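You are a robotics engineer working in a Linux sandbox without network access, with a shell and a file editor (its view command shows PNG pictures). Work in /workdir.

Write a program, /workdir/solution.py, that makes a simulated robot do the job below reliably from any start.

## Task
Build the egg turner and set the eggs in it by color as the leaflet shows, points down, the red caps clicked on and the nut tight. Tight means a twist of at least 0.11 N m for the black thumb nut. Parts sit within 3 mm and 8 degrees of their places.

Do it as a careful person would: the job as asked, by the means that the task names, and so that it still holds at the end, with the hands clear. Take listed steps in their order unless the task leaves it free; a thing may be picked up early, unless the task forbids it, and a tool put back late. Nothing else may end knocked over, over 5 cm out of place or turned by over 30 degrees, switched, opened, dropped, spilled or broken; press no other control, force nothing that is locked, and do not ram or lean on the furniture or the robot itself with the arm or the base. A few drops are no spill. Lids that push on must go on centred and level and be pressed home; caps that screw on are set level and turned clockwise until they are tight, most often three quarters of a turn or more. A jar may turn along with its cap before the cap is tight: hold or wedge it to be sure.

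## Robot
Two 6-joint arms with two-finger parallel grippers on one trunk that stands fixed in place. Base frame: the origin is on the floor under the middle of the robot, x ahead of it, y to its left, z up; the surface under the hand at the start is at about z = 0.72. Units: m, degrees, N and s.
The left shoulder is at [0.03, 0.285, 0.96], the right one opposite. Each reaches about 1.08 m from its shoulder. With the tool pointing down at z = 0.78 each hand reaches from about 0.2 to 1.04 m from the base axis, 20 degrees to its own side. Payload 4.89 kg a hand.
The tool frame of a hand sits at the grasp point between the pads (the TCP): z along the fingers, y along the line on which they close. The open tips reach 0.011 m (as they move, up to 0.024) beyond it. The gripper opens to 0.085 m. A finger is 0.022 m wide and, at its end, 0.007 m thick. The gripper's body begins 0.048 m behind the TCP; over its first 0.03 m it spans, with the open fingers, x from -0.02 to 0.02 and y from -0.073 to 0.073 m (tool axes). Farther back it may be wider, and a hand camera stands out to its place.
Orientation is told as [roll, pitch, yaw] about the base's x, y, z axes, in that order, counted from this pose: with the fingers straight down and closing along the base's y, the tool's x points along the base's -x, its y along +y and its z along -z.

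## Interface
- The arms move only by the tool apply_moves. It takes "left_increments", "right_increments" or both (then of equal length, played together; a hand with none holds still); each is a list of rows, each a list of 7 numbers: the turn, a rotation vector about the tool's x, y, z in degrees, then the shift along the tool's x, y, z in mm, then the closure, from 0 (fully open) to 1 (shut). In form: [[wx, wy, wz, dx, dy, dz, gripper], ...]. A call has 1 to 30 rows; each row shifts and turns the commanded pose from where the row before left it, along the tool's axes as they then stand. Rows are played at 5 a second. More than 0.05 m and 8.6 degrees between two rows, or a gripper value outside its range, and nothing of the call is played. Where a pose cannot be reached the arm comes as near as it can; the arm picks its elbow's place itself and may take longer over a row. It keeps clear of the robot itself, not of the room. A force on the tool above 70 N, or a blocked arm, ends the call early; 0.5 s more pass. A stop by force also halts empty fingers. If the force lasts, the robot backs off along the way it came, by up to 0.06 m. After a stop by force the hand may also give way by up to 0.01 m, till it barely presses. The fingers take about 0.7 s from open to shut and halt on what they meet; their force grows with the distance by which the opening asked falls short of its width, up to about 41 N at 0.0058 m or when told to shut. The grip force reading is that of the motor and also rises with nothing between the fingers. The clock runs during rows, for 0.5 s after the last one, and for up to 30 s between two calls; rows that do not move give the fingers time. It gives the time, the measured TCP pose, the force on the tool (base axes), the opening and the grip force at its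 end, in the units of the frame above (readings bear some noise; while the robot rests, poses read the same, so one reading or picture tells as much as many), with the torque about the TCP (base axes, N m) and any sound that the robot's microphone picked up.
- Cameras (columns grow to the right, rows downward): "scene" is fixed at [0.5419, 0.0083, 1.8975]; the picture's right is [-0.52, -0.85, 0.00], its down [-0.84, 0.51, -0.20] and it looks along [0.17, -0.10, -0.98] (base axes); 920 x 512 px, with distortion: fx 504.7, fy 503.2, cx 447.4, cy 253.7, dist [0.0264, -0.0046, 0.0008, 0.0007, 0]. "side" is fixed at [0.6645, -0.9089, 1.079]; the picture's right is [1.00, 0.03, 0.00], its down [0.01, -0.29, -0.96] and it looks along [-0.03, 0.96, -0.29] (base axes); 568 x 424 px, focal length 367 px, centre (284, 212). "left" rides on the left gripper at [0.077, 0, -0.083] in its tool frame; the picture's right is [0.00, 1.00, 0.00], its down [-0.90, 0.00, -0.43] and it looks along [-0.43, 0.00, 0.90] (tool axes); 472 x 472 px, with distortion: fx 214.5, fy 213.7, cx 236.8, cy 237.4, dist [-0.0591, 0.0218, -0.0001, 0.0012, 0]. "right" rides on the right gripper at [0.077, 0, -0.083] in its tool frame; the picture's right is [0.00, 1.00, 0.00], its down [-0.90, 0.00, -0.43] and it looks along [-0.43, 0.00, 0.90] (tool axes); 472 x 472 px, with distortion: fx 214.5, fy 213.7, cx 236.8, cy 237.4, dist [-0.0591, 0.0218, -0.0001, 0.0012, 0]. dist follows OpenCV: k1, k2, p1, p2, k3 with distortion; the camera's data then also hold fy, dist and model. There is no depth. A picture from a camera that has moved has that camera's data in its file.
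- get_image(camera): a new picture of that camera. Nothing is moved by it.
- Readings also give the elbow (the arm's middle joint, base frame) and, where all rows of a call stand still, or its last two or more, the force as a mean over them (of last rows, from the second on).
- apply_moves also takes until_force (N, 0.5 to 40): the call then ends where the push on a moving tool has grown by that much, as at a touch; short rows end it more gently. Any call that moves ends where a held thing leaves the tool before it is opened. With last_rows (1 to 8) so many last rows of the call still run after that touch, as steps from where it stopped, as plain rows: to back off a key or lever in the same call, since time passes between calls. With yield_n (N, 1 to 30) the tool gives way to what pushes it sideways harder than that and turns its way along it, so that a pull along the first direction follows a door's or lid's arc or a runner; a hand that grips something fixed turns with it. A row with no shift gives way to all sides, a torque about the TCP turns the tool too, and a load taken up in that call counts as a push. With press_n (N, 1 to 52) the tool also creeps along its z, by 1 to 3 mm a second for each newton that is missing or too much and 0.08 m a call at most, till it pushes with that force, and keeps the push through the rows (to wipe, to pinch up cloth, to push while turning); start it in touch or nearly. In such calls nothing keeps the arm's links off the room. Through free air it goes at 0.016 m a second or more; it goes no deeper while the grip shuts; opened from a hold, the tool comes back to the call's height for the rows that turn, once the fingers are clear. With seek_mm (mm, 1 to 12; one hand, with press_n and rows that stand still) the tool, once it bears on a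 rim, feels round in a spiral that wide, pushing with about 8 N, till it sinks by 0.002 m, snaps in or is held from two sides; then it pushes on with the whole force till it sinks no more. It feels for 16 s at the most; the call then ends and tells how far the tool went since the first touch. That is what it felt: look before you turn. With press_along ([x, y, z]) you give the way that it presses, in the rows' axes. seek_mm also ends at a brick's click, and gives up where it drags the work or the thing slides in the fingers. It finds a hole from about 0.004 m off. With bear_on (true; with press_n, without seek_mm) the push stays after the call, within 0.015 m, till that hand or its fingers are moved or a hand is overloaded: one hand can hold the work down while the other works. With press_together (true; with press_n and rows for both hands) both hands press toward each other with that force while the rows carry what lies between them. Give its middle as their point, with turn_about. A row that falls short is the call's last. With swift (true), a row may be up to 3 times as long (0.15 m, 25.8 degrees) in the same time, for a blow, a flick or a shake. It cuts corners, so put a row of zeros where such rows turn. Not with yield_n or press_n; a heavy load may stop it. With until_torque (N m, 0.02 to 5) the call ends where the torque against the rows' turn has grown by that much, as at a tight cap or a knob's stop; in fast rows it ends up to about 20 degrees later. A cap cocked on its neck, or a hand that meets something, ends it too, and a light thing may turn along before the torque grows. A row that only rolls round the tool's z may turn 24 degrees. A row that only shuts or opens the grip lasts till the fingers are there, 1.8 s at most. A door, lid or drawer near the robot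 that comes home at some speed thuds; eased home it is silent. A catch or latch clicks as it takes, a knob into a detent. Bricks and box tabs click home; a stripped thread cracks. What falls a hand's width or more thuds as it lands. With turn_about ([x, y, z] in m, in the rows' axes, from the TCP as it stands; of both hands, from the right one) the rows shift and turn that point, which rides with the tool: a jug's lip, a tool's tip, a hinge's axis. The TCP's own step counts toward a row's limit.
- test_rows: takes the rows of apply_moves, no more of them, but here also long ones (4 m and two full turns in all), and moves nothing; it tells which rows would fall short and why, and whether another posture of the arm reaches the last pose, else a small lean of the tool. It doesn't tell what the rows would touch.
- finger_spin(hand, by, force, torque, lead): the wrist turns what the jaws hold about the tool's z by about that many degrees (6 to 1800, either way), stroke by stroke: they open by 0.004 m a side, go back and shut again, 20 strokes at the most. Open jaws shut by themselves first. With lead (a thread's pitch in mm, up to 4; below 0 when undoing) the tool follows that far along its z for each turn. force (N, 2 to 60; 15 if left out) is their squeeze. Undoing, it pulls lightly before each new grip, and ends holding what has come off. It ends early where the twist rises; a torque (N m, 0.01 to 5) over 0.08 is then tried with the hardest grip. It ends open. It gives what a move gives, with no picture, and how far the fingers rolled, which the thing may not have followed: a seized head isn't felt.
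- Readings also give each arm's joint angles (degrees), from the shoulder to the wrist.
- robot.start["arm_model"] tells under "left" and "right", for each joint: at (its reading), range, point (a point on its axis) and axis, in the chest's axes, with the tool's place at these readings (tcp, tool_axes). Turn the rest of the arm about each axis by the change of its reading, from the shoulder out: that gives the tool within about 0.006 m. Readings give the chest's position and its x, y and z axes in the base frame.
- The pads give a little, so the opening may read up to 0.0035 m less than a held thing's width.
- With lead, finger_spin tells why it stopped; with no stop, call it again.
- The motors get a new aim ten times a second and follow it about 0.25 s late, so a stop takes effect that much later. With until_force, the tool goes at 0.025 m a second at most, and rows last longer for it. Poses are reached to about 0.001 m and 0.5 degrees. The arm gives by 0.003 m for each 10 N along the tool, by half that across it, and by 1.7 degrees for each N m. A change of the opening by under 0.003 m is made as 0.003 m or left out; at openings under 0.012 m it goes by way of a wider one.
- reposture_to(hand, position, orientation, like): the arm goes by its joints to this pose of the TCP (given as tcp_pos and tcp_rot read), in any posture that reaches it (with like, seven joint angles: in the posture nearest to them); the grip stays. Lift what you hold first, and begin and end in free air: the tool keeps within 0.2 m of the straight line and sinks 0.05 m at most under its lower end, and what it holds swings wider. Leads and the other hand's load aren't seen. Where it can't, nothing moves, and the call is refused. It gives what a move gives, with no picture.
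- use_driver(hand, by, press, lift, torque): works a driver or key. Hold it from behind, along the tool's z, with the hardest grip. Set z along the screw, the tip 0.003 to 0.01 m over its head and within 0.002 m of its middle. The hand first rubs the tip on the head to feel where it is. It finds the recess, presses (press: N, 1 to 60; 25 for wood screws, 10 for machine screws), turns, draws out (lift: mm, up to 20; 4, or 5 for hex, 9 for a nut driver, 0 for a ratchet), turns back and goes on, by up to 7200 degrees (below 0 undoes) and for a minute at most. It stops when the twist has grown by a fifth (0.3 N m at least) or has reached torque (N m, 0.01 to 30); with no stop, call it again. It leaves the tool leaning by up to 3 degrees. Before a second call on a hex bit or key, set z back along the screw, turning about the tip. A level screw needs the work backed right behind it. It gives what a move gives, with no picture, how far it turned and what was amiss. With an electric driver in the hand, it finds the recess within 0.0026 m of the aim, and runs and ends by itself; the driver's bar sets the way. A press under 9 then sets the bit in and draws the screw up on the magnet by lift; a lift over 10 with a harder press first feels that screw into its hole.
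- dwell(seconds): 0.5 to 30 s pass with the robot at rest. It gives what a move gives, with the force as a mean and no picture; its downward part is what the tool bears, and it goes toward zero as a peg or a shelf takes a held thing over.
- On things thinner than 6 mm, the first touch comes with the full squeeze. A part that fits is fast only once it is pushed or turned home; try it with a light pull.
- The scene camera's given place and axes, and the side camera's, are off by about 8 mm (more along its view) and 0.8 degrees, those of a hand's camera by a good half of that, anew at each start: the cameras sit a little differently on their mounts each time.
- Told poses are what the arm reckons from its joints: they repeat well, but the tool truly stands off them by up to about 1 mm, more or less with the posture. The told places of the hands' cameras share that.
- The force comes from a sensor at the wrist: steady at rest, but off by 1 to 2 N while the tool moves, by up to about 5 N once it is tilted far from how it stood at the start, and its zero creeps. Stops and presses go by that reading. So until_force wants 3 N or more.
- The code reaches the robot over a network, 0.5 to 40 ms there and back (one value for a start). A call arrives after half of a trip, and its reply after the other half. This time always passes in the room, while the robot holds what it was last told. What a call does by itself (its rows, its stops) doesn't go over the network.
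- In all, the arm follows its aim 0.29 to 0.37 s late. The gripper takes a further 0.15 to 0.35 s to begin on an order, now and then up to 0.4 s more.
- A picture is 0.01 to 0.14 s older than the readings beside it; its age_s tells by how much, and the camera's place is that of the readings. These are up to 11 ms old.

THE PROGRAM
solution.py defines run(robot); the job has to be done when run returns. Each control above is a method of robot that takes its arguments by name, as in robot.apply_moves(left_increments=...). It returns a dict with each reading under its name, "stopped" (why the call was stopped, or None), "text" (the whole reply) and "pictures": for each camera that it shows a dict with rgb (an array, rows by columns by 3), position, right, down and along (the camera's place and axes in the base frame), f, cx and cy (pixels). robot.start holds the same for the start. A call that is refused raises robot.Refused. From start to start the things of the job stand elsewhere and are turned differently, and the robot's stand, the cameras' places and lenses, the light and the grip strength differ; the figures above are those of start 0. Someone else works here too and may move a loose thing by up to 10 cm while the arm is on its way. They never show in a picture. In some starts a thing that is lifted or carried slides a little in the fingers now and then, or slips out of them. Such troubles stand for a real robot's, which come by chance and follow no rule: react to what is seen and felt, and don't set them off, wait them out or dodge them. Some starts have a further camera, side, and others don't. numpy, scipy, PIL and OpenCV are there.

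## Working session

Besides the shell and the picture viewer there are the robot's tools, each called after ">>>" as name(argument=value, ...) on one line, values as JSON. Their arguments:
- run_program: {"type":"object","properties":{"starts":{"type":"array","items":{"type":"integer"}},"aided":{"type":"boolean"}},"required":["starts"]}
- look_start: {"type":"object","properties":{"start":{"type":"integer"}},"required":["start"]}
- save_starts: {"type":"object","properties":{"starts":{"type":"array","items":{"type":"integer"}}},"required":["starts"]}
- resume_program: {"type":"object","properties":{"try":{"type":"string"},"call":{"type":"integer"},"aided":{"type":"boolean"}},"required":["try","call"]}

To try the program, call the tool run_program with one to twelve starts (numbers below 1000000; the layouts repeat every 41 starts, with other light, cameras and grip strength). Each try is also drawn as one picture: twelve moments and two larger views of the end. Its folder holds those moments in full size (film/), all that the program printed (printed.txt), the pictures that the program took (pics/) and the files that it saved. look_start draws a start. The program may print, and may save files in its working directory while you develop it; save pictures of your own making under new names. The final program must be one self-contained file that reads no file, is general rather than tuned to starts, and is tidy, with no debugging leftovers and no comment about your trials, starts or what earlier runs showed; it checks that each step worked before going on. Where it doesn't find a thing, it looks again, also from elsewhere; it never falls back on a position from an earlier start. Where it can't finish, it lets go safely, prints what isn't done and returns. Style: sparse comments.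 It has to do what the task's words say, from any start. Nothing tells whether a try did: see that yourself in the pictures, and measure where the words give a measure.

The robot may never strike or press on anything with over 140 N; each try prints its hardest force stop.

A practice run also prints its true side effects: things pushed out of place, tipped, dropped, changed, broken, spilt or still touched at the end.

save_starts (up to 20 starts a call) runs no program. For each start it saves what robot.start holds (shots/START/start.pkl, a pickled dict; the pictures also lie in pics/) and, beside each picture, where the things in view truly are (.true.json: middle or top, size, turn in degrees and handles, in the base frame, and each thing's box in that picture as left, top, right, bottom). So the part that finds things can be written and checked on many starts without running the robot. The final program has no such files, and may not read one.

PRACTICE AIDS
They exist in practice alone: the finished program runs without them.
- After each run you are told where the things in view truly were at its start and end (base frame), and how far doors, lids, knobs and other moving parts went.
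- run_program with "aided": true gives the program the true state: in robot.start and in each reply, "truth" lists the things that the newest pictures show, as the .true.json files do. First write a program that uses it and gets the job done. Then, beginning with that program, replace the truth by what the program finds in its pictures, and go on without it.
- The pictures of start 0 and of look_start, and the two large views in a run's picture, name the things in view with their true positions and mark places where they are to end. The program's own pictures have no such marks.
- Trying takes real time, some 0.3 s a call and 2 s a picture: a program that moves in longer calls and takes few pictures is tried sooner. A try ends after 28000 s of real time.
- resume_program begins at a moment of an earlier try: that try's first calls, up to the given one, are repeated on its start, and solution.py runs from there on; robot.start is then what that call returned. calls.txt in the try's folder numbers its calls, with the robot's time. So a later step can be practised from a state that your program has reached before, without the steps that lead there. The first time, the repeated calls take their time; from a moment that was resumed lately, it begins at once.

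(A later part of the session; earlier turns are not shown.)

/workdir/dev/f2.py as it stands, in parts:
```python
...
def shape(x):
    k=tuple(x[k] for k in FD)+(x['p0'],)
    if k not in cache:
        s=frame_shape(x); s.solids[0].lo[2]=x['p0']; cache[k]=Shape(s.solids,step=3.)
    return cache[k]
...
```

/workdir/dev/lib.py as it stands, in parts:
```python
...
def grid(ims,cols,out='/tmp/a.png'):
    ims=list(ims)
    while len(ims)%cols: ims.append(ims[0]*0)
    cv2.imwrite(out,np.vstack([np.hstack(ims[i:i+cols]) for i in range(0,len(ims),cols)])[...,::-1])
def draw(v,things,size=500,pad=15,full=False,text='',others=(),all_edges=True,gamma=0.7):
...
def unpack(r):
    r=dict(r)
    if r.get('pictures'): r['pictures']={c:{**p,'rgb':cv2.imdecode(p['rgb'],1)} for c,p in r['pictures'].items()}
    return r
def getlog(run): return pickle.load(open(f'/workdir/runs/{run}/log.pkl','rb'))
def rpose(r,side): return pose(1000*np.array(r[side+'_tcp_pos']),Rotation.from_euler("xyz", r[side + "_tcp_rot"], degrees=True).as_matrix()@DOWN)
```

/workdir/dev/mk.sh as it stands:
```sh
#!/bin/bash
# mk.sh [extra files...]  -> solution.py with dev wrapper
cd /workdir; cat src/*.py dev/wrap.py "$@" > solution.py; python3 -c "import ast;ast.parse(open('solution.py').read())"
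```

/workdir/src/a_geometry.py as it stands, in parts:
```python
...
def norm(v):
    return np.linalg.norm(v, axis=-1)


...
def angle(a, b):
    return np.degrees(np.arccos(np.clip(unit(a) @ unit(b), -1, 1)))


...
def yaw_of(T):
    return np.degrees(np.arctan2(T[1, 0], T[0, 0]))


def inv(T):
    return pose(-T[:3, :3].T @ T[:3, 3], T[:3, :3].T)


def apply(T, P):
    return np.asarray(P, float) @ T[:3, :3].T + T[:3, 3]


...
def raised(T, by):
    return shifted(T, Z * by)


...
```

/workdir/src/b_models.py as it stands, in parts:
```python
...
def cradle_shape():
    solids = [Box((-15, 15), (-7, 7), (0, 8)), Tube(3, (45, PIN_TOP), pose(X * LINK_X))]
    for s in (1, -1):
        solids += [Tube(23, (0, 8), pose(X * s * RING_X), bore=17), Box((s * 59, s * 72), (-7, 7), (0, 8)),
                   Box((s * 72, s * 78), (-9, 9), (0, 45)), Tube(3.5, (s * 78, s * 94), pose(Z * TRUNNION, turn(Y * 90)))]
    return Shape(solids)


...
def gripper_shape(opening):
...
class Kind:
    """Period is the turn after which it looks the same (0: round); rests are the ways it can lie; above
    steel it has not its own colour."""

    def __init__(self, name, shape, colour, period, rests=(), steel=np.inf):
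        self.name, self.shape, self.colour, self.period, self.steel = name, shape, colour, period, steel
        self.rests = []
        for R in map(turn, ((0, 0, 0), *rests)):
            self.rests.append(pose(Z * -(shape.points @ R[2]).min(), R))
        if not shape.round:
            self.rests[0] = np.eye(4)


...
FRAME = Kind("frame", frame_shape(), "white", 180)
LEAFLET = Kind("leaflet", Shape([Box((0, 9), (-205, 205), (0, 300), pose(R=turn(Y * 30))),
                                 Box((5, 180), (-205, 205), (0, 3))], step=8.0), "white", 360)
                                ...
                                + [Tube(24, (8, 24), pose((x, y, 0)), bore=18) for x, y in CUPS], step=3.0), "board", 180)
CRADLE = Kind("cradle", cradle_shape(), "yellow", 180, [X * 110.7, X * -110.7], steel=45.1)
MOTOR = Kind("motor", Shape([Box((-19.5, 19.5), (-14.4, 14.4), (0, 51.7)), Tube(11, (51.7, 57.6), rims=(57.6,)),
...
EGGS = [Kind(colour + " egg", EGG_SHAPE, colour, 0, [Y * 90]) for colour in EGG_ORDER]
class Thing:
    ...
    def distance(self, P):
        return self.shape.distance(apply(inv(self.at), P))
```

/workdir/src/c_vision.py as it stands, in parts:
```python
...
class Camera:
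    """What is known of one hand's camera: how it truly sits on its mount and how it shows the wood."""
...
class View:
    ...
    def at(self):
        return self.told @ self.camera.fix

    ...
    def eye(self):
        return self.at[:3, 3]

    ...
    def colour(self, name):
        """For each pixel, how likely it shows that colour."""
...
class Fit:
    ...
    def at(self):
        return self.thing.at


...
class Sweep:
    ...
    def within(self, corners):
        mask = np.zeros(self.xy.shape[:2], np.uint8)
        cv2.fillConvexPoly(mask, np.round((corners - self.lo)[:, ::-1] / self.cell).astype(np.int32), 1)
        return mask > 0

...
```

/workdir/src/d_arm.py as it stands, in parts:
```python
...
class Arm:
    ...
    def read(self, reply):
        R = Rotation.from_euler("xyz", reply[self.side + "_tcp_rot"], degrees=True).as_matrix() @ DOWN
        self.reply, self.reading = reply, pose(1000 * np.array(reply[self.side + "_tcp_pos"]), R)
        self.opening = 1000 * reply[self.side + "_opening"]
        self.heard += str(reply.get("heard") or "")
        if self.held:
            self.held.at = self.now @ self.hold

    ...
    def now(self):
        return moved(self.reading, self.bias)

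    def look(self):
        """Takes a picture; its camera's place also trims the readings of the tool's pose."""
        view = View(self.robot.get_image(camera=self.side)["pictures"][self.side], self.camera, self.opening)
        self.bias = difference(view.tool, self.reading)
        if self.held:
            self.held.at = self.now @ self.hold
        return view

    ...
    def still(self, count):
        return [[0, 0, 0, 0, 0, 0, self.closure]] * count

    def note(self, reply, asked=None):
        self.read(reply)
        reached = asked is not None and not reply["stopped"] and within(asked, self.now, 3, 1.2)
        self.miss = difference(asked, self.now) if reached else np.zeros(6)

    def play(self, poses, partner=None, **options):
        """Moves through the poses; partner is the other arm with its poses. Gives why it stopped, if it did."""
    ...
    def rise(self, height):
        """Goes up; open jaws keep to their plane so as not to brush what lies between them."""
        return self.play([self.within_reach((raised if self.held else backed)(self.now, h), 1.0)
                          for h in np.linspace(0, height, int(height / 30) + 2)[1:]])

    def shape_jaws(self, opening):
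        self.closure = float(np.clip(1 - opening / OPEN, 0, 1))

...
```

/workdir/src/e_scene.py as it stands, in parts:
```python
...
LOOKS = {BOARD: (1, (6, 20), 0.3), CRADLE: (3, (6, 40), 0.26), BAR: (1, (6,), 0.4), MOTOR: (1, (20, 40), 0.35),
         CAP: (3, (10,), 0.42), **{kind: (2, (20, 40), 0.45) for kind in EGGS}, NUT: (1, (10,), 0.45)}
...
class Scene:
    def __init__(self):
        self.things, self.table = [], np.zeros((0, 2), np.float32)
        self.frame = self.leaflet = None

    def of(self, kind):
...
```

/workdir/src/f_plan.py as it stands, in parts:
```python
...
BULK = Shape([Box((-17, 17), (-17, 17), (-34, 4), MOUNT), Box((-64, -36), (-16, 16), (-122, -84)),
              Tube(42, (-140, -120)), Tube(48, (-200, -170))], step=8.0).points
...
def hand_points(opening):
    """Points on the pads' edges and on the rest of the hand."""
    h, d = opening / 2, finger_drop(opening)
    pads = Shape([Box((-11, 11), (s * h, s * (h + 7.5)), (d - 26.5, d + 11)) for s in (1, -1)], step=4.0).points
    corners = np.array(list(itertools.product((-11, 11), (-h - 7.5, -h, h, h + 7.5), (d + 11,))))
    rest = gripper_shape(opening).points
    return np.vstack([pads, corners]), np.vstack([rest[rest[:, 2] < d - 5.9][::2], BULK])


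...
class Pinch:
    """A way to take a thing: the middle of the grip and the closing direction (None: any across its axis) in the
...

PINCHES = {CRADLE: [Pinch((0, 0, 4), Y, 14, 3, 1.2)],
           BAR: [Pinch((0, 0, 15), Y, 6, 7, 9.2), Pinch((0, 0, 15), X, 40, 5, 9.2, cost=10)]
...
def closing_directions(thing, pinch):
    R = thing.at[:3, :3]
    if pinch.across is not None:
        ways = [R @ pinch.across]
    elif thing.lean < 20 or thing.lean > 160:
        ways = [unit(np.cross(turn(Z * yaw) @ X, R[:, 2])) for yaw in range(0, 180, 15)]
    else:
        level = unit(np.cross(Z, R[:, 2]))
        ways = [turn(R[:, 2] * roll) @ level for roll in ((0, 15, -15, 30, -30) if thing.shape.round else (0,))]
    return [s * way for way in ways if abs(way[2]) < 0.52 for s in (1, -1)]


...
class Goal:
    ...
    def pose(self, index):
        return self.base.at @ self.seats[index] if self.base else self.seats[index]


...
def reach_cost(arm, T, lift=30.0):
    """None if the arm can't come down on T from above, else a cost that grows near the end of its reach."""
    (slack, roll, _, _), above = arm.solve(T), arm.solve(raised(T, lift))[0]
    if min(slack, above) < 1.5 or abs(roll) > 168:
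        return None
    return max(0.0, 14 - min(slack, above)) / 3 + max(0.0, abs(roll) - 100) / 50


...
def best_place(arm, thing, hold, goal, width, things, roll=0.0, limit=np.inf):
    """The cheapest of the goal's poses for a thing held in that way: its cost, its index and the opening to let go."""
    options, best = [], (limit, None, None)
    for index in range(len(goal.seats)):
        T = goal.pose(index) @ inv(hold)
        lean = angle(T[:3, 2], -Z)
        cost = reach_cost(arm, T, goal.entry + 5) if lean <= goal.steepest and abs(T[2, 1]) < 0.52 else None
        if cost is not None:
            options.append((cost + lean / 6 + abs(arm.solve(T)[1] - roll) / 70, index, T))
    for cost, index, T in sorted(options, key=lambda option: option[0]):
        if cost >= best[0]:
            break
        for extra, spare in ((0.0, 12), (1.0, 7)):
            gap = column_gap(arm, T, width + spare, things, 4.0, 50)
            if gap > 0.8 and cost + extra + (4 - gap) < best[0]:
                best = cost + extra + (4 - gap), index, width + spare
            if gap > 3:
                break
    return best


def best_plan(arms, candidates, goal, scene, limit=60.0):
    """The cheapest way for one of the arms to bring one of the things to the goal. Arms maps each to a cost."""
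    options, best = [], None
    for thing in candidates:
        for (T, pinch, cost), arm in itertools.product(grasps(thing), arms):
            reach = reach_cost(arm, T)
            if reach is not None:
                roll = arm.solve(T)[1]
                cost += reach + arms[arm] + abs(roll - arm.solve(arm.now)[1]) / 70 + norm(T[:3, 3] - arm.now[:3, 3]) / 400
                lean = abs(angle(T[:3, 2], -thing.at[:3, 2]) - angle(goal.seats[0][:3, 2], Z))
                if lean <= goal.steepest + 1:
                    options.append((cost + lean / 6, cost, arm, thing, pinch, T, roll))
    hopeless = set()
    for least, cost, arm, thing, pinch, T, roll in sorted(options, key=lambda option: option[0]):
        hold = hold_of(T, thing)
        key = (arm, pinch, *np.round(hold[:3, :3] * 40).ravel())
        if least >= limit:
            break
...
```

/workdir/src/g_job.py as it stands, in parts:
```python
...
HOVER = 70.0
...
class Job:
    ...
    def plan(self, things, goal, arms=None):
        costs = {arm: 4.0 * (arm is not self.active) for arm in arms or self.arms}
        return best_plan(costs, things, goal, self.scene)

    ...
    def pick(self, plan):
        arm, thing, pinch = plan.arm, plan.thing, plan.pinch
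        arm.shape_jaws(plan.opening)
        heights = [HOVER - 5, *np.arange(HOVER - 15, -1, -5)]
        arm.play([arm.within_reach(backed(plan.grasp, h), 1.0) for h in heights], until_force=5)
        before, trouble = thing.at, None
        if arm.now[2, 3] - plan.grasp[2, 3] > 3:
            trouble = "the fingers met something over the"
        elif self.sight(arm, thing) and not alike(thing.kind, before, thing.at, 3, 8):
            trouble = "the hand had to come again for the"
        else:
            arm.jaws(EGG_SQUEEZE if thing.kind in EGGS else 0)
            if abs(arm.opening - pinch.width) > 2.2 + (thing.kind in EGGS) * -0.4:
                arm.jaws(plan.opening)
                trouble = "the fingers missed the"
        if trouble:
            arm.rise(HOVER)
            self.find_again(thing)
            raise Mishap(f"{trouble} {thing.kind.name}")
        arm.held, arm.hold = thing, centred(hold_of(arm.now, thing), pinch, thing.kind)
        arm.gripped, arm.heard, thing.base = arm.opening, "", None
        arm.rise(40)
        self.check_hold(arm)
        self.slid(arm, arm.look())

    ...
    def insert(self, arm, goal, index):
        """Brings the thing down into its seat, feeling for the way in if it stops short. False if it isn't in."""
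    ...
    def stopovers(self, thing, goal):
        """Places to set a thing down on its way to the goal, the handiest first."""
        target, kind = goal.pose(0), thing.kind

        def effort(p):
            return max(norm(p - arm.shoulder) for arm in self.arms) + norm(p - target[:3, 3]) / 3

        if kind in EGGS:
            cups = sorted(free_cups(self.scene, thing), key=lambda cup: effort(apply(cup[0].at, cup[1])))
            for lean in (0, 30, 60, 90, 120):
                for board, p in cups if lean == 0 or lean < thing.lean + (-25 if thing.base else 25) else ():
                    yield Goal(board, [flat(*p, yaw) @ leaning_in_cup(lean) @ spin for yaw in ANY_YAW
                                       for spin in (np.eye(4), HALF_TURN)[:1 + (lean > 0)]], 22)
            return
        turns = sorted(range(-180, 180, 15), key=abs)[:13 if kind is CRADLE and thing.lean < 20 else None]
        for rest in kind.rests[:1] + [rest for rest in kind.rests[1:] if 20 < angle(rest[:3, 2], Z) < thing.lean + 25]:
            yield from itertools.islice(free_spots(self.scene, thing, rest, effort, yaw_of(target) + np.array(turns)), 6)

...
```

```bash
cd /workdir && ls runs | tail -20 && sed -n 1,60p runs/010_start19/trace.txt | cut -c1-260; cat dev/lib.py; cat dev/m1.py; cat dev/p1.py
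```

```text
003_start0
004_start0
005_start14
005_start17
005_start24
005_start25
005_start39
005_start9
006_start0
007_start0
007_start5
008_start0
008_start21
009_start0
010_start17
010_start19
[20 36.2]   add egg board [ 766.24 -213.45  731.26] lean 0 yaw 92
[20 36.2]   add cradle [762.27 317.37 751.99] lean 0 yaw -178
[20 36.2]   add cradle [805.96 465.04 751.97] lean 0 yaw 0
[20 36.2]   add cradle [822.78 386.68 751.95] lean 0 yaw -0
[20 36.2]   add link bar [786.47 571.23 730.75] lean 0 yaw 6
[20 36.2]   add motor [ 694.97 -394.83  757.91] lean 0 yaw 144
[20 36.2]   add cap [ 901.37 -147.13  727.73] lean 0 yaw -1
[20 36.2]   add cap [917.4   30.11 727.74] lean 0 yaw -0
[20 36.2]   add cap [914.05  65.94 727.78] lean 0 yaw -0
[20 36.2]   add white egg [562.98 -58.24 748.12] lean 4 yaw -3
[20 36.2]   add white egg [916.93 -51.04 740.27] lean 76 yaw -33
[20 36.2]   add blue egg [ 725.99 -139.55  757.91] lean 1 yaw 1
[20 36.2]   add blue egg [ 806.59 -286.51  757.21] lean 4 yaw -1
[20 36.2]   add brown egg [ 803.68 -211.88  758.03] lean 4 yaw 1
[20 36.2]   add brown egg [ 625.06 -266.39  747.8 ] lean 1 yaw 0
[20 36.2]   add thumb nut [ 992.67 -319.52  726.76] lean 0 yaw 0
[20 36.2] == REARRANGE white egg [916.93 -51.04 740.27] lean 76
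[27 66.6]    fit white egg score 0.79 sharp 0.93 seen 1.00 moved [ 0.25 -0.97 -0.47] [-1.6   1.36 -0.84]
[27 66.6]  pick right cost 16.1 at [911.37 -57.32 751.06] lean 36 roll 33 thing lean 73
[28 66.6]    apply_moves {'until_force': 5} z 757.1 F [1.1, 0.7, 0.4] open 0.052 stopped in row 14 (right hand): the force on the tool changed by as mu
[29 72.8]  search [916.61 -51.54 740.32] ['white egg']
[35 83.5]    fit frame score 0.87 sharp 0.89 seen 1.90 moved [ 0.97  0.   -0.49] [ 0.01 -0.   -0.01]
[35 83.5]   add white egg [917.17 -50.75 739.68] lean 74 yaw -135
[35 83.5] !!! MISHAP the fingers met something over the white egg
[35 83.5] == REARRANGE white egg [917.17 -50.75 739.68] lean 74
[41 94.5]    fit white egg score 0.78 sharp 0.94 seen 1.00 moved [0.16 0.29 0.08] [-0.84  0.74  0.28]
[41 94.5]  pick right cost 16.7 at [912.31 -56.35 750.05] lean 36 roll 33 thing lean 74
[42 94.5]    apply_moves {'until_force': 5} z 756.1 F [1.0, 0.8, 0.5] open 0.052 stopped in row 14 (right hand): the force on the tool changed by as mu
[43 100.5]  search [917.5  -50.52 739.31] ['white egg']
[49 111.2]    fit frame score 0.85 sharp 0.88 seen 1.89 moved [ 0.02 -0.02 -0.25] [ 0.   -0.   -0.01]
[49 111.2]   add white egg [917.22 -50.8  739.76] lean 74 yaw -137
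[49 111.2] !!! MISHAP the fingers met something over the white egg
[49 111.2] == REARRANGE white egg [917.22 -50.8  739.76] lean 74
[55 122.1]    fit white egg score 0.77 sharp 0.93 seen 1.00 moved [0.28 0.47 0.04] [-0.92  0.82 -0.01]
[55 122.1]  pick right cost 16.3 at [912.28 -56.11 750.24] lean 36 roll 33 thing lean 74
[56 122.1]    apply_moves {'until_force': 5} z 756.5 F [1.4, 0.5, 0.6] open 0.052 stopped in row 14 (right hand): the force on the tool changed by as mu
[57 128.2]  search [917.49 -50.3  739.5 ] ['white egg']
[63 138.9]    fit frame score 0.85 sharp 0.88 seen 1.89 moved [-0.02 -0.03 -0.04] [ 0.   -0.    0.01]
[63 138.9]   add white egg [917.19 -50.83 739.78] lean 74 yaw -146
[63 138.9] !!! MISHAP the fingers met something over the white egg
[63 138.9] == REARRANGE white egg [917.19 -50.83 739.78] lean 74
[69 150.3]    fit white egg score 0.78 sharp 0.95 seen 1.00 moved [ 0.33  0.53 -0.06] [-0.91  0.81 -0.18]
[69 150.3]  pick right cost 16.1 at [912.04 -56.4  750.65] lean 36 roll 33 thing lean 73
[70 150.3]    apply_moves {'until_force': 5} z 757.2 F [1.2, 0.5, 1.2] open 0.052 stopped in row 14 (right hand): the force on the tool changed by as mu
[71 156.5]  search [917.26 -50.6  739.92] ['white egg']
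[77 167.1]    fit frame score 0.84 sharp 0.87 seen 1.89 moved [-0.08 -0.02  0.03] [ 0.   -0.    0.02]
[77 167.1]   add white egg [917.04 -50.87 739.95] lean 74 yaw -129
[77 167.1] !!! MISHAP the fingers met something over the white egg
[77 167.1] == REARRANGE white egg [917.04 -50.87 739.95] lean 74
[83 178.4]    fit white egg score 0.78 sharp 0.94 seen 1.00 moved [ 0.    0.47 -0.01] [-0.84  0.75 -0.05]
[83 178.4]  pick right cost 16.2 at [912.01 -56.45 750.32] lean 36 roll 33 thing lean 73
[84 178.4]    apply_moves {'until_force': 5} z 754.6 F [0.9, 0.4, 0.5] open 0.052 stopped in row 14 (right hand): the force on the tool changed by as mu
[85 184.6]  search [917.24 -50.66 739.58] ['white egg']
[91 195.2]    fit frame score 0.84 sharp 0.87 seen 1.90 moved [ 0.08  0.06 -0.03] [ 0.   -0.   -0.02]
[91 195.2]   add white egg [917.13 -50.8  739.76] lean 74 yaw -101
[91 195.2] !!! MISHAP the fingers met something over the white egg
[91 195.2] == REARRANGE white egg [917.13 -50.8  739.76] lean 74
[97 206.2]    fit white egg score 0.77 sharp 0.94 seen 1.00 moved [0.34 0.8  0.25] [-0.65  0.6   0.17]
[97 206.2]  pick right cost 16.7 at [912.64 -55.79 749.76] lean 36 roll 33 thing lean 74
[98 206.2]    apply_moves {'until_force': 5} z 756.3 F [1.5, 0.7, 0.5] open 0.052 stopped in row 14 (right hand): the force on the tool changed by as mu
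import pickle,sys,glob,time,json,os
for f in sorted(glob.glob('/workdir/src/*.py')): exec(compile(open(f).read(),f,'exec'))
np.set_printoptions(precision=2,suppress=True,linewidth=200)
def load(path,cams=None):
    log=pickle.load(open(path,'rb')); cams=cams or {'left':Camera(),'right':Camera()}
    V=[]
    for l in log:
        v=View(l['pic'],cams[l['side']],l['read'][l['side']+'_opening']*1000); v.side,v.tag,v.truth=l['side'],l['tag'],l.get('truth'); V.append(v)
    return V,cams
def grid(ims,cols,out='/tmp/a.png'):
    ims=list(ims)
    while len(ims)%cols: ims.append(ims[0]*0)
    cv2.imwrite(out,np.vstack([np.hstack(ims[i:i+cols]) for i in range(0,len(ims),cols)])[...,::-1])
def draw(v,things,size=500,pad=15,full=False,text='',others=(),all_edges=True,gamma=0.7):
    pts=[]
    for t in things:
        P,M,o=t.shape.edges(apply(inv(t.at),v.eye)); ok,uv=v.shows(apply(t.at,P),v.cover([x for x in others if x is not t])); k=v.inside(uv,0)&(apply(inv(v.at)@t.at,P)[:,2]>10)&(o|all_edges); pts.append((uv[k],o[k],ok[k]))
    uv,o,ok=joined(pts) if pts else (np.zeros((0,2)),[],[])
    lo,hi=(np.zeros(2),v.size*1.) if full or not len(uv) else (np.maximum(uv.min(0)-pad,0),np.minimum(uv.max(0)+pad,471)); s=size/(hi-lo).max()
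    im=cv2.warpAffine((255*(v.image/255.)**gamma).astype(np.uint8),np.array([[s,0,-lo[0]*s],[0,s,-lo[1]*s]]),(size,size),flags=cv2.INTER_CUBIC)
    for p,a,k in zip((uv-lo)*s,o,ok): cv2.circle(im,(int(p[0]*16),int(p[1]*16)),9 if full else 14,((0,255,0) if a else (255,0,255)) if k else (255,0,0),-1,cv2.LINE_AA,4)
    cv2.putText(im,text,(4,14),0,0.5,(255,255,0),1); return im
PAL=dict(wood=(120,90,50),white=(255,255,255),blue=(120,220,255),navy=(0,0,255),red=(255,0,0),board=(90,0,60),black=(0,0,0),yellow=(255,255,0),brown=(135,40,-50))
def classes(v): return np.clip(sum(v.colour(k)[...,None]*np.array(c) for k,c in PAL.items()),0,255).astype(np.uint8)
KINDS={'cradle':CRADLE,'motor':MOTOR,'bar':BAR,'cap':CAP,'nut':NUT,'frame':FRAME,'board':BOARD}
def true_things(truth):
    out=[]
    for t in truth:
        w=t['name'].split(); k=EGGS[EGG_ORDER.index(w[0])] if w[-1]=='egg' else KINDS[w[-1]]
        R=turn(Z*(t['yaw']+90*(k in(CRADLE,FRAME)))); c=np.array(t['centre'])*1000
        th=Thing(k,pose(c-R@k.shape.centre*(1,1,1) - (0,0,0),R)); th.tilt=t['tilt']; out.append(th)
    return out
def unpack(r):
    r=dict(r)
    if r.get('pictures'): r['pictures']={c:{**p,'rgb':cv2.imdecode(p['rgb'],1)} for c,p in r['pictures'].items()}
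    return r
def getlog(run): return pickle.load(open(f'/workdir/runs/{run}/log.pkl','rb'))
def rpose(r,side): return pose(1000*np.array(r[side+'_tcp_pos']),Rotation.from_euler("xyz", r[side + "_tcp_rot"], degrees=True).as_matrix()@DOWN)
import sys; sys.path.insert(0,'/workdir/dev'); from lib import *
log=getlog(sys.argv[1]); ims=[]
for k in map(int,sys.argv[3:]):
    r=unpack(log['calls'][k-1][2]); 
    for c,p in r['pictures'].items():
        im=(255*(p['rgb']/255.)**0.75).astype(np.uint8).copy(); cv2.putText(im,f'{k} {c}',(4,14),0,0.5,(255,255,0),1); ims.append(im)
grid(ims,int(sys.argv[2]))
exec(open('/workdir/dev/lib.py').read())
class R0: pass
def layout(n):
    r=R0(); r.start=pickle.load(open(f'shots/{n}/start.pkl','rb')); job=Job(r); S=job.scene
    tr=json.load(open(f'shots/{n}/pics/000_scene.true.json'))['things']; names=[t['name'] for t in tr]
    T=true_things(tr)
    for t,d in zip(T,tr):
        if t.kind in EGGS:
            t.at=pose(t.at[:3,3],turn(Z*d['yaw'])@turn(Y*d['tilt']))
        else: t.at[2,3]=TABLE
    fr=[t for t in T if t.kind is FRAME]
    f=f'/tmp/lay{n}.pkl'
    if not os.path.exists(f):
        V=[View(r.start['pictures'][a.side],a.camera,85) for a in job.arms]
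        sw=Sweep(V, [], (300, -600), (1300, 900), 8.0)
        fits=[Fit(Thing(FRAME,flat(*t.at[:2,3],TABLE,0)),[v],FLAT,16,[v.cover([])]) for t,_ in sw.search(FRAME, FRAME.rests, (3, 20, 40), 3, rim=24) for v in V]
        b=max(fits,key=lambda f:f.score*min(f.seen,.6)); print('   frame score %.2f'%b.score); S.frame=b.thing; S.things=[S.frame]; S.find_table(V); pickle.dump((S.frame.at,S.leaflet and S.leaflet.at,S.table),open(f,'wb'))
    F,Lf,tab=pickle.load(open(f,'rb'))
    S.frame=Thing(FRAME,flat(*F[:2,3],TABLE,yaw_of(F))); S.leaflet=Thing(LEAFLET,Lf if Lf is not None else flat(F[0,3]+230,F[1,3],TABLE,0))
    S.things=[S.frame,S.leaflet]+[t for t in T if t.kind is not FRAME]; S.table=tab
    if n==36: S.frame.at=flat(790,100); S.leaflet.at=flat(1010,60)
    S.table=cv2.convexHull(np.float32([(x,y) for x in (440,1240) for y in (F[1,3]-600,F[1,3]+600)]))[:,0]
    if not S.of(BOARD):
        cup=[(t,d) for t,d in zip(T,tr) if t.kind in EGGS and abs(t.at[2,3]-758)<1.5]
        V=[View(r.start['pictures'][a.side],a.camera,85) for a in job.arms]
        b=Sweep(V,[S.frame,S.leaflet],(400,-600),(1100,500)).search(BOARD,BOARD.rests,(6,20),1)[0][0]
        if cup:
            b.at=flat(*b.at[:2,3],TABLE,cup[0][1]['yaw']); C=apply(b.at,[(*xy,0) for xy in CUPS]); d=(cup[0][0].middle-C)*(1,1,0); b.at=shifted(b.at,d[norm(d).argmin()])
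        S.things.append(b)
    return job,Lf is not None
def dry(job,plan,goal):
    arm,thing=plan.arm,plan.thing; hold=hold_of(plan.grasp,thing)
    _,i,o=best_place(arm,thing,hold,goal,plan.pinch.width,job.scene.besides(thing),arm.solve(plan.grasp)[1])
    thing.at=goal.pose(i); thing.base=goal.base; T=thing.at@inv(hold); arm.reading=raised(T,55); job.active=arm
    a,b=angle(plan.grasp[:3,2],-Z),angle(T[:3,2],-Z)
    return arm.side[0].upper()+(f'{a:.0f}/{b:.0f}' if max(a,b)>1 else '')
def rearr(job,t,step):
    for so in job.stopovers(t,step):
        at,t.at=t.at,so.pose(0); onward=angle(at[:3,2],Z)>20 or job.plan([t],step); t.at=at
        plan=onward and job.plan([t],so)
        if plan: return dry(job,plan,so)+'>'
def dostep(job,step,only=None):
    s=''; S=job.scene
    for k in range(4):
        free=only or [t for t in S.besides(*[x.thing for x in job.steps]) if t.kind is step.kind]
        plan=job.plan([t for t in free if t.lean<20],step)
        if plan: step.thing=plan.thing; return s+dry(job,plan,step)
        r=next(filter(None,(rearr(job,t,step) for t in free)),None)
        if not r: break
        s+=r
    return s+'FAIL'
if __name__=='__main__':
  for n in eval(sys.argv[1]):
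    job,ok=layout(n); S=job.scene; job.steps=leaflet_steps(S.frame); out=[]; t0=time.time(); pre=[]
    for step in job.steps[::-1]:
        for k in range(3):
            L=[t for t in S.of(step.kind) if t.kind in EGGS and t.lean>20]
            if L: pre.append(rearr(job,L[0],step) or 'FAIL')
    if len(sys.argv)>2:
        rng=np.random.default_rng(n)
        for k,r in ((CRADLE,1),(MOTOR,1+n%2),(BAR,1),(CAP,1),(NUT,1)):
            t=S.of(k)[0]; t.at=flat(*t.at[:2,3],TABLE,yaw_of(t.at)+(rng.uniform(0,360) if k in (CAP,NUT,MOTOR) else 0))@k.rests[r]
        t=S.of(CAP)[1]; t.at=t.at@CAP.rests[2]
    out=[dostep(job,step) for step in job.steps]
    print(n,S.frame.at[:2,3].round(),'' if ok else 'noleaf',*pre,'|',' '.join(out[:3]),'| m',out[3],'b',out[4],'| c',*out[5:8],'| n',out[8],'| e',*out[9:],'t%.0f'%(time.time()-t0),flush=True)
```

```bash
cd /workdir && cat > dev/b1.py <<'EOF'
exec(open('/workdir/dev/lib.py').read())
log=getlog('010_start19'); d=pickle.loads(log['snaps'][20])
K={k.name:k for k in [FRAME,LEAFLET,*LOOKS]}
T=[Thing(K[n],at) for n,at,*_ in d['things']]
print('leaflet',T[1].at[:3,3],yaw_of(T[1].at),'frame',T[0].at[:3,3])
for c in (27,28,42,84):
    n,kw,r=log['calls'][c-1]
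    P=rpose(r,'right'); print(c,n,P[:3,3],'x',P[:3,0],'y',P[:3,1],'z',P[:3,2],r['right_ft_force'],r['right_torque'])
    if c==28: print(r['text'])
    pads,rest=(apply(P,Q) for Q in hand_points(52))
    for t in T:
        for nm,Q in (('pads',pads),('rest',rest)):
            dd=t.distance(Q)
            if dd.min()<15 and c==28: print('  ',t.kind.name,nm,dd.min().round(1),apply(inv(P),Q[dd.argmin()]),Q[dd.argmin()])
print([c[2]['right_ft_force'] for c in log['calls'][20:30]])
EOF
python3 dev/b1.py; grep -n "pick\|MISHAP\|lean" runs/010_start19/trace.txt | grep -n "white egg\|thing lean 7" | tail -12 | cut -c1-200
```

```text
leaflet [960.31   7.38 720.25] 2.0594878187187278 frame [789.72  99.42 720.37]
110:266:[351 802.7] == REARRANGE white egg [917.27 -50.82 739.58] lean 75
111:268:[358 822.3]  pick right cost 16.6 at [911.18 -60.14 751.56] lean 44 roll 22 thing lean 73
112:274:[368 836.8]  lined up True white egg [ -62.74 -239.3    62.22] lean [-0.11  0.07]
113:276:[369 839.9]  lowered to 0.1 white egg [ -63.14 -239.37   37.24] lean [-0.18  0.14]
114:277:[369 839.9]  inserted True white egg [ -63.14 -239.37   37.24] lean [-0.18  0.14]
115:279:[372 842.5]  put white egg [ -62.77 -239.42   37.19] lean [-0.05  0.06]
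117:288:[384 858.3]  lined up True white egg [-37.31 -35.24  65.66] lean [-0.06  0.17]
118:290:[385 861.4]  lowered to -0.7 white egg [-36.63 -35.25  41.86] lean [-0.06  0.17]
119:291:[386 861.4]  inserted True white egg [-36.3  -34.89  42.06] lean [-0.08  0.15]
120:293:[389 864.2]  put white egg [-36.67 -34.75  42.59] lean [ 0.02 -0.23]
140:333:[429 923.1]    back white egg True white egg [ 37.27 -34.71  42.75] lean [-1.55 -1.51]
143:336:[429 923.1]    front white egg True white egg [-36.74 -34.87  43.06] lean [-1.67 -0.93]Traceback (most recent call last):
  File "/workdir/dev/b1.py", line 8, in <module>
    P=rpose(r,'right'); print(c,n,P[:3,3],'x',P[:3,0],'y',P[:3,1],'z',P[:3,2],r['right_ft_force'],r['right_torque'])
  File "<string>", line 38, in rpose
KeyError: 'right_tcp_pos'
```

```bash
cd /workdir && sed -i 's/for c in (27,28,42,84)/for c in (26,28,42,84)/; s/c\[2\]\[.right_ft_force.\]/c[2].get("right_ft_force")/' dev/b1.py && python3 dev/b1.py
```

```text
leaflet [960.31   7.38 720.25] 2.0594878187187278 frame [789.72  99.42 720.37]
26 apply_moves [911.1 -56.1 823.2] x [-0.53 -0.61 -0.59] y [-0.75  0.66  0.  ] z [ 0.39  0.44 -0.81] [0.5, 0.3, 0.6] [-0.01, 0.05, -0.02]
28 apply_moves [911.9 -55.8 757.1] x [-0.55 -0.6  -0.59] y [-0.74  0.67  0.  ] z [ 0.39  0.44 -0.81] [1.1, 0.7, 0.4] [-0.01, 0.01, -0.07]
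time_s: 71.3
left_tcp_pos: [0.4197, 0.6801, 1.018]
left_tcp_rot: [0.0, -0.1, 29.8]
left_ft_force: [0.3, -0.1, -0.3]
left_torque: [0.02, 0.04, 0.0]
left_opening: 0.0852
left_finger_force: 0.1
left_joint angles: [-53.4, -6.7, 0.0, 114.9, 108.2, 90.0, -23.7]
left_elbow: [0.036, 0.376, 1.3819]
right_tcp_pos: [0.9119, -0.0558, 0.7571]
right_tcp_rot: [0.2, -36.0, 47.5]
right_ft_force: [1.1, 0.7, 0.4]
right_torque: [-0.01, 0.01, -0.07]
right_opening: 0.052
right_finger_force: 0.1
right_joint angles: [9.2, 65.3, 0.0, 61.3, 156.2, 68.5, -32.6]
right_elbow: [0.4399, -0.3509, 1.137]
right joints allow a turn about the tool's z of: [200.0, -140.0]
chest position: [0.0, 0.0, 0.9599]
chest axes: [[1.0, 0.0, 0.0], [0.0, 1.0, 0.0], [0.0, 0.0, 1.0]]
stopped in row 14 (right hand): the force on the tool changed by as much as was asked; the commanded pose now lies on the row's line, as far along as the tool got
   frame pads 5.0 [11.   33.5  14.53] [886.87 -33.45 738.98]
   frame rest 9.2 [ 8.   34.75  3.78] [883.35 -35.5  749.44]
   white egg pads 4.2 [ 11.   -26.    14.53] [930.82 -73.56 738.81]
   white egg rest 7.7 [  9.7  -25.65  -2.12] [924.71 -79.8  753.04]
42 apply_moves [912.8 -55.5 756.1] x [-0.54 -0.6  -0.59] y [-0.75  0.66  0.  ] z [ 0.39  0.44 -0.81] [1.0, 0.8, 0.5] [-0.03, 0.01, -0.08]
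84 apply_moves [911.5 -57.1 754.6] x [-0.54 -0.6  -0.59] y [-0.74  0.67  0.  ] z [ 0.39  0.44 -0.81] [0.9, 0.4, 0.5] [-0.05, 0.06, -0.04]
[[0.2, 1.1, 0.1], None, [0.1, 1.0, 0.2], None, [-0.1, 0.0, 0.3], [0.5, 0.3, 0.6], None, [1.1, 0.7, 0.4], [0.5, 0.9, 0.2], [0.0, 0.3, -0.2]]
```

```bash
cd /workdir && cat > /tmp/res.py <<'EOF'
RESUME=('010_start19',20)
def _w(j):
    a,b=j.arms[1],j.arms[0]; a.shape_jaws(52)
    for k in range(8):
        a.play([raised(a.now,-1.5)]); a.note(j.robot.apply_moves(right_increments=a.still(3)))
        r=a.reply; print(a.now[:3,3],r['right_ft_force'],r['right_torque'])
        if norm(r['right_ft_force'])>12: break
    j.robot.get_image(camera='scene')
    try: j.robot.get_image(camera='side')
    except Exception as e: print(e)
    a.look()
    a.rise(60)
Job.work=_w
Job.finish=lambda j:None
EOF
dev/mk.sh /tmp/res.py
```

```text
(no output)
```

>>> resume_program(try="010_start19", call=28, aided=true)

```text
start 19: the program ran to its end; ended at 92 s after 20 calls; force stops 0; side effects: none; picture: runs/011_start19/film.png
truly, at the start (base frame, m): yellow egg cradle middle [0.763, 0.318, 0.752], turned 92.0 degrees; yellow egg cradle middle [0.823, 0.387, 0.752], turned -90.0 degrees; yellow egg cradle middle [0.806, 0.466, 0.752], turned -90.0 degrees; turner motor middle [0.695, -0.394, 0.758], turned 144.0 degrees; blue link bar middle [0.787, 0.572, 0.731], turned -174.0 degrees; brown setting egg middle [0.804, -0.211, 0.758], turned -88.0 degrees; brown setting egg middle [0.625, -0.265, 0.748], turned 24.0 degrees; blue setting egg middle [0.726, -0.138, 0.758], turned -88.0 degrees; blue setting egg middle [0.806, -0.286, 0.758], turned -88.0 degrees; white setting egg middle [0.917, -0.05, 0.741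], turned 49.0 degrees; white setting egg middle [0.563, -0.057, 0.748], turned -150.0 degrees; red pin cap middle [0.914, 0.068, 0.728], turned -71.0 degrees; red pin cap middle [0.917, 0.032, 0.728], turned 9.0 degrees; red pin cap middle [0.902, -0.146, 0.728], turned 161.0 degrees; black thumb nut middle [0.994, -0.318, 0.727], turned 80.0 degrees; six-cup egg board middle [0.766, -0.212, 0.732], turned -88.0 degrees
truly, at the end (base frame, m): yellow egg cradle middle [0.763, 0.318, 0.752], turned 92.0 degrees; yellow egg cradle middle [0.823, 0.387, 0.752], turned -90.0 degrees; yellow egg cradle middle [0.806, 0.466, 0.752], turned -90.0 degrees; turner motor middle [0.695, -0.394, 0.758], turned 144.0 degrees; blue link bar middle [0.787, 0.572, 0.731], turned -174.0 degrees; brown setting egg middle [0.804, -0.211, 0.758], turned -88.0 degrees; brown setting egg middle [0.625, -0.265, 0.748], turned 24.0 degrees; blue setting egg middle [0.726, -0.138, 0.758], turned -88.0 degrees; blue setting egg middle [0.806, -0.286, 0.758], turned -88.0 degrees; white setting egg middle [0.917, -0.05, 0.741], turned 49.0 degrees; white setting egg middle [0.563, -0.057, 0.748], turned -150.0 degrees; red pin cap middle [0.914, 0.068, 0.728], turned -71.0 degrees; red pin cap middle [0.917, 0.032, 0.728], turned 9.0 degrees; red pin cap middle [0.902, -0.146, 0.728], turned 161.0 degrees; black thumb nut middle [0.994, -0.318, 0.727], turned 80.0 degrees; egg turner leaflet middle [1.055, 0.005, 0.853], turned -88.0 degrees
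[911.7 -55.7 757.3] [1.4, 1.0, 2.8] [0.05, 0.06, -0.1]
[912.1 -55.9 756.7] [2.1, 0.7, 5.1] [0.15, 0.13, -0.1]
[912.1 -55.9 756.6] [2.7, 0.0, 7.9] [0.16, 0.19, -0.11]
[912.2 -56.8 751.1] [1.3, -1.6, -0.3] [-0.05, -0.03, -0.02]
[912.  -56.7 751. ] [2.9, -0.7, 1.7] [0.02, 0.05, -0.07]
[911.5 -56.6 749.9] [2.8, -1.2, 2.3] [0.02, 0.08, -0.05]
[911.8 -56.6 747.5] [1.8, -2.6, 2.1] [0.02, 0.04, -0.02]
[911.6 -56.8 746.6] [3.4, -1.4, 2.2] [0.04, 0.09, -0.06]
```

```bash
cd /workdir && ls runs/011_start19/pics runs/011_start19/film && cat > dev/b2.py <<'EOF'
exec(open('/workdir/dev/lib.py').read())
log=getlog('010_start19'); d=pickle.loads(log['snaps'][20])
K={k.name:k for k in [FRAME,LEAFLET,*LOOKS]}
T=[Thing(K[n],at) for n,at,*_ in d['things']]
print(yaw_of(T[0].at))
cam=Camera(); cam.fix,cam.wood=d['cams'][1][:2]
r=unpack(log['calls'][26][2]); v=View(r['pictures']['right'],cam,52)
l2=getlog('011_start19'); r=unpack([c for c in l2['calls'] if c[0]=='get_image'][-1][2]); v2=View(r['pictures']['right'],cam,52)
P=Thing(Kind('p',gripper_shape(52),'black',180),v2.tool)
grid([draw(v,[T[0]],700,full=True),draw(v2,[T[0],P],700,full=True)],2)
print(v2.tool[:3,3], cam.fix[:3,3], d['cams'][1][2])
EOF
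python3 dev/b2.py
```

```text
runs/011_start19/film:
00_0s.png
01_7s.png
02_18s.png
03_27s.png
04_33s.png
05_50s.png
06_67s.png
07_72s.png
08_78s.png
09_84s.png
10_90s.png
11_92s.png

runs/011_start19/pics:
058_scene.json
058_scene.png
059_side.json
059_side.png
060_right.json
060_right.png
-0.02036929254697759
[912.21 -57.49 746.36] [-6.   -0.32 -0.16] [ 0.33 -0.32 -0.38 -0.03  0.05  0.06]
```

View /tmp/a.png

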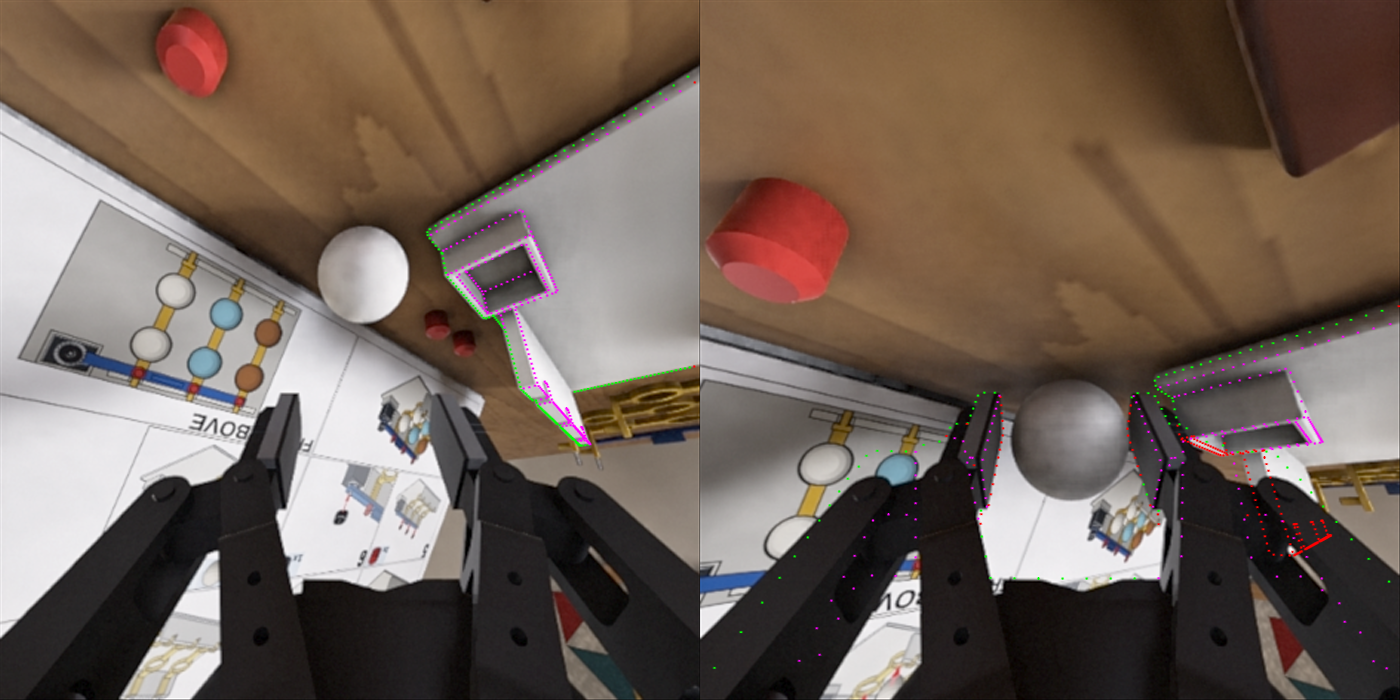

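```bash
cd /workdir && cat > /tmp/e1.py <<'EOF'
import sys; sys.path.insert(0,'/workdir/dev'); from ed import sub
sub('src/f_plan.py',
("""    rest = gripper_shape(opening).points
    return np.vstack([pads, corners]), np.vstack([rest[rest[:, 2] < d - 5.9][::2], BULK])""",
"""    backs = [(x, s * (h + 8 + 0.36 * up), d + 11 - up) for x in (-9, 0, 9) for s in (1, -1) for up in (3, 7, 11, 15)]
    rest = gripper_shape(opening).points
    return np.vstack([pads, corners, backs]), np.vstack([rest[rest[:, 2] < d - 5.9][::2], BULK])"""),
("PINCHES = {CRADLE: [Pinch((0, 0, 4), Y, 14, 3, 1.2)],","PINCHES = {CRADLE: [Pinch((0, 0, 4), Y, 14, 3, 1.2), Pinch((0, 0, 4), Z, 8, 3, 0)],"),
("""    return [s * way for way in ways if abs(way[2]) < 0.52 for s in (1, -1)]""",
"""    return [s * way for way in ways if abs(way[2]) < thing.kind.slant for s in (1, -1)]"""),
("""        cost = reach_cost(arm, T, goal.entry + 5) if lean <= goal.steepest and abs(T[2, 1]) < 0.52 else None
""","""        cost = reach_cost(arm, T, goal.entry + 5) if lean <= goal.steepest and abs(T[2, 1]) < thing.kind.slant else None
"""),
("""                lean = abs(angle(T[:3, 2], -thing.at[:3, 2])""",
"""                cost += 8 * sum(within(T, blocked, 12, 15) for blocked in scene.blocked)
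                lean = abs(angle(T[:3, 2], -thing.at[:3, 2])"""))
sub('src/e_scene.py',("""        self.frame = self.leaflet = None
""","""        self.frame, self.leaflet, self.blocked = None, None, []
"""))
sub('src/b_models.py',
('''    """Period is the turn after which it looks the same (0: round); rests are the ways it can lie; above
    steel it has not its own colour."""

    def __init__(self, name, shape, colour, period, rests=(), steel=np.inf):
        self.name, self.shape, self.colour, self.period, self.steel = name, shape, colour, period, steel
        self.rests = []
        for R in map(turn, ((0, 0, 0), *rests)):
            self.rests.append(pose(Z * -(shape.points @ R[2]).min(), R))
        if not shape.round:
            self.rests[0] = np.eye(4)
''','''    """Period is the turn after which it looks the same (0: round); rests are the ways it can lie, and from its tips
    it sinks into a more upright one; above steel it has not its own colour; slant is how far off level (as a sine)
    the jaws may close on it."""

    def __init__(self, name, shape, colour, period, rests=(), tips=(), steel=np.inf):
        self.name, self.shape, self.colour, self.period, self.steel = name, shape, colour, period, steel
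        self.rests, self.tips = ([pose(Z * -(shape.points @ R[2]).min(), R) for R in map(turn, turns)]
                                 for turns in (((0, 0, 0), *rests), tips))
        self.slant = 0.52 if shape.round else 0.76
        if not shape.round:
            self.rests[0] = np.eye(4)
'''),
("""CRADLE = Kind("cradle", cradle_shape(), "yellow", 180, [X * 110.7, X * -110.7], steel=45.1)""",
"""CRADLE = Kind("cradle", cradle_shape(), "yellow", 180, [X * 110.7, X * -110.7], [X * 43, X * -43, X * 137, X * -137], 45.1)"""))
sub('src/g_job.py',
("""        for rest in kind.rests[:1] + [rest for rest in kind.rests[1:] if 20 < angle(rest[:3, 2], Z) < thing.lean + 25]:
""","""        rests = [rest for rest in kind.tips if angle(rest[:3, 2], Z) < thing.lean + 5] \\
            + [rest for rest in kind.rests[1:] if angle(rest[:3, 2], Z) < thing.lean + 25]
        for rest in kind.rests[:1] + rests:
"""),
("""            if abs(arm.opening - pinch.width) > 2.2 + (thing.kind in EGGS) * -0.4:
""","""            if abs(arm.opening - pinch.width) > (1.8 if thing.kind in EGGS else 2.2):
"""),
("""        if trouble:
            arm.rise(HOVER)
""","""        if trouble:
            self.scene.blocked.append(plan.grasp)
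            arm.rise(HOVER)
"""))
EOF
python3 /tmp/e1.py && (python3 dev/p1.py "[0,1,2,3,4,5,6,7,8,9]" side > /tmp/o1.txt & python3 dev/p1.py "[14,17,19,26,36,33]" > /tmp/o2.txt; wait; cat /tmp/o1.txt /tmp/o2.txt)
```

```text
0 [799.  -5.]  | L L L21/47>L43/0>L | m R42/48>R b L48/42>L8/8 | c R4/4 R54/36>R42/48>R8/8 FAIL | n R>L48/42>R | e R R R8/8 R R R t14
1 [788.  -4.]  L30/51> | L L FAIL | m R54/36>R b L42/48>L4/4 | c R8/8 R42/48>R8/8 R42/48>R42/48>L | n R48/42>R | e R R R4/4 R R R t10
2 [794.  99.]  R23/49> R0/30> | L L L21/47>L43/0>L | m R24/24>R30/60>R b L48/42>L | c R13/13 R24/24>R42/48>L L36/54>L42/48>L | n R54/36>R | e R R13/13 R26/26 R R R8/8 t18
3 [745.  55.]  R30/49> R19/11> | L L L21/47>L43/0>L | m R24/66>R b L42/48>L | c R L6/6>L42/48>L R36/54>R42/48>L | n R48/42>R | e R R R4/4 R R R t14
4 [785.   4.]  L42/31> R42/42> | L L L21/47>L43/0>L | m L42/48>R b FAIL | c R4/4 R6/6>R42/48>R4/4 R36/54>R42/48>L | n R>R48/42>R | e R R R4/4 R R R t12
5 [683. 101.]  | L L L21/47>L43/0>L | m R24/66>R b L42/48>L | c L L42/48>L L42/48>L>L>L>FAIL | n R48/42>R | e R R R R R R t13
6 [688. 112.]  R55/19> | L L4/4 L36/54>L43/0>L | m R>R30/60>R b L48/42>L | c L L>L42/48>L L42/48>L42/48>L | n R48/42>R | e R R R4/4 R R R t13
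7 [742.  50.]  L18/64> | L L L31/51>L43/0>L | m R>R42/48>R b L42/48>L | c R R42/48>R4/4 R42/48>R>R>R>FAIL | n R48/42>R | e R R R4/4 R R R t14
8 [785. 101.]  | L L L21/47>L43/0>L | m R54/36>R b L48/42>L | c L13/13 L6/6>L42/48>L L42/48>L42/48>L | n R>R48/42>R | e R R13/13 L L R R8/8 t13
9 [789. 103.]  | L L L21/47>L43/0>L | m L36/54>L b L42/48>L | c L8/8 L24/24>L42/48>L L36/54>L42/48>L | n R>R48/42>R | e R R13/13 R26/26 R R R8/8 t14
14 [746. 102.]  L11/32> | L L L | m R b L | c L L8/8 R19/19 | n R | e R R4/4 R13/13 R R R t10
17 [836.  54.]  | L L L>L | m R8/8 b L13/13 | c R13/13 R26/26 R26/26 | n R4/4 | e R4/4 R13/13 L L R R8/8 t13
19 [794.  98.]  R6/50> R0/30> | L L L>L | m R b L | c L4/4 L8/8 L26/26 | n R4/4 | e R R13/13 L L R R8/8 t13
26 [790.  97.]  FAIL FAIL FAIL FAIL FAIL FAIL | L L L | m R b L | c L13/13 L13/13 R26/26 | n R | e R R13/13 R26/26 R R R42/42>R8/8 t37
36 [790. 100.]  | L L13/13 L13/13 | m R b L | c L13/13 L13/13 L26/26 | n R | e R R13/13 L13/13 L R19/19 R8/8 t11
33 [795. 104.]  | L L L | m L4/4 b L | c L8/8 R19/19 R26/26 | n R4/4 | e R4/4 R13/13 L8/8 L R R8/8 t14
```

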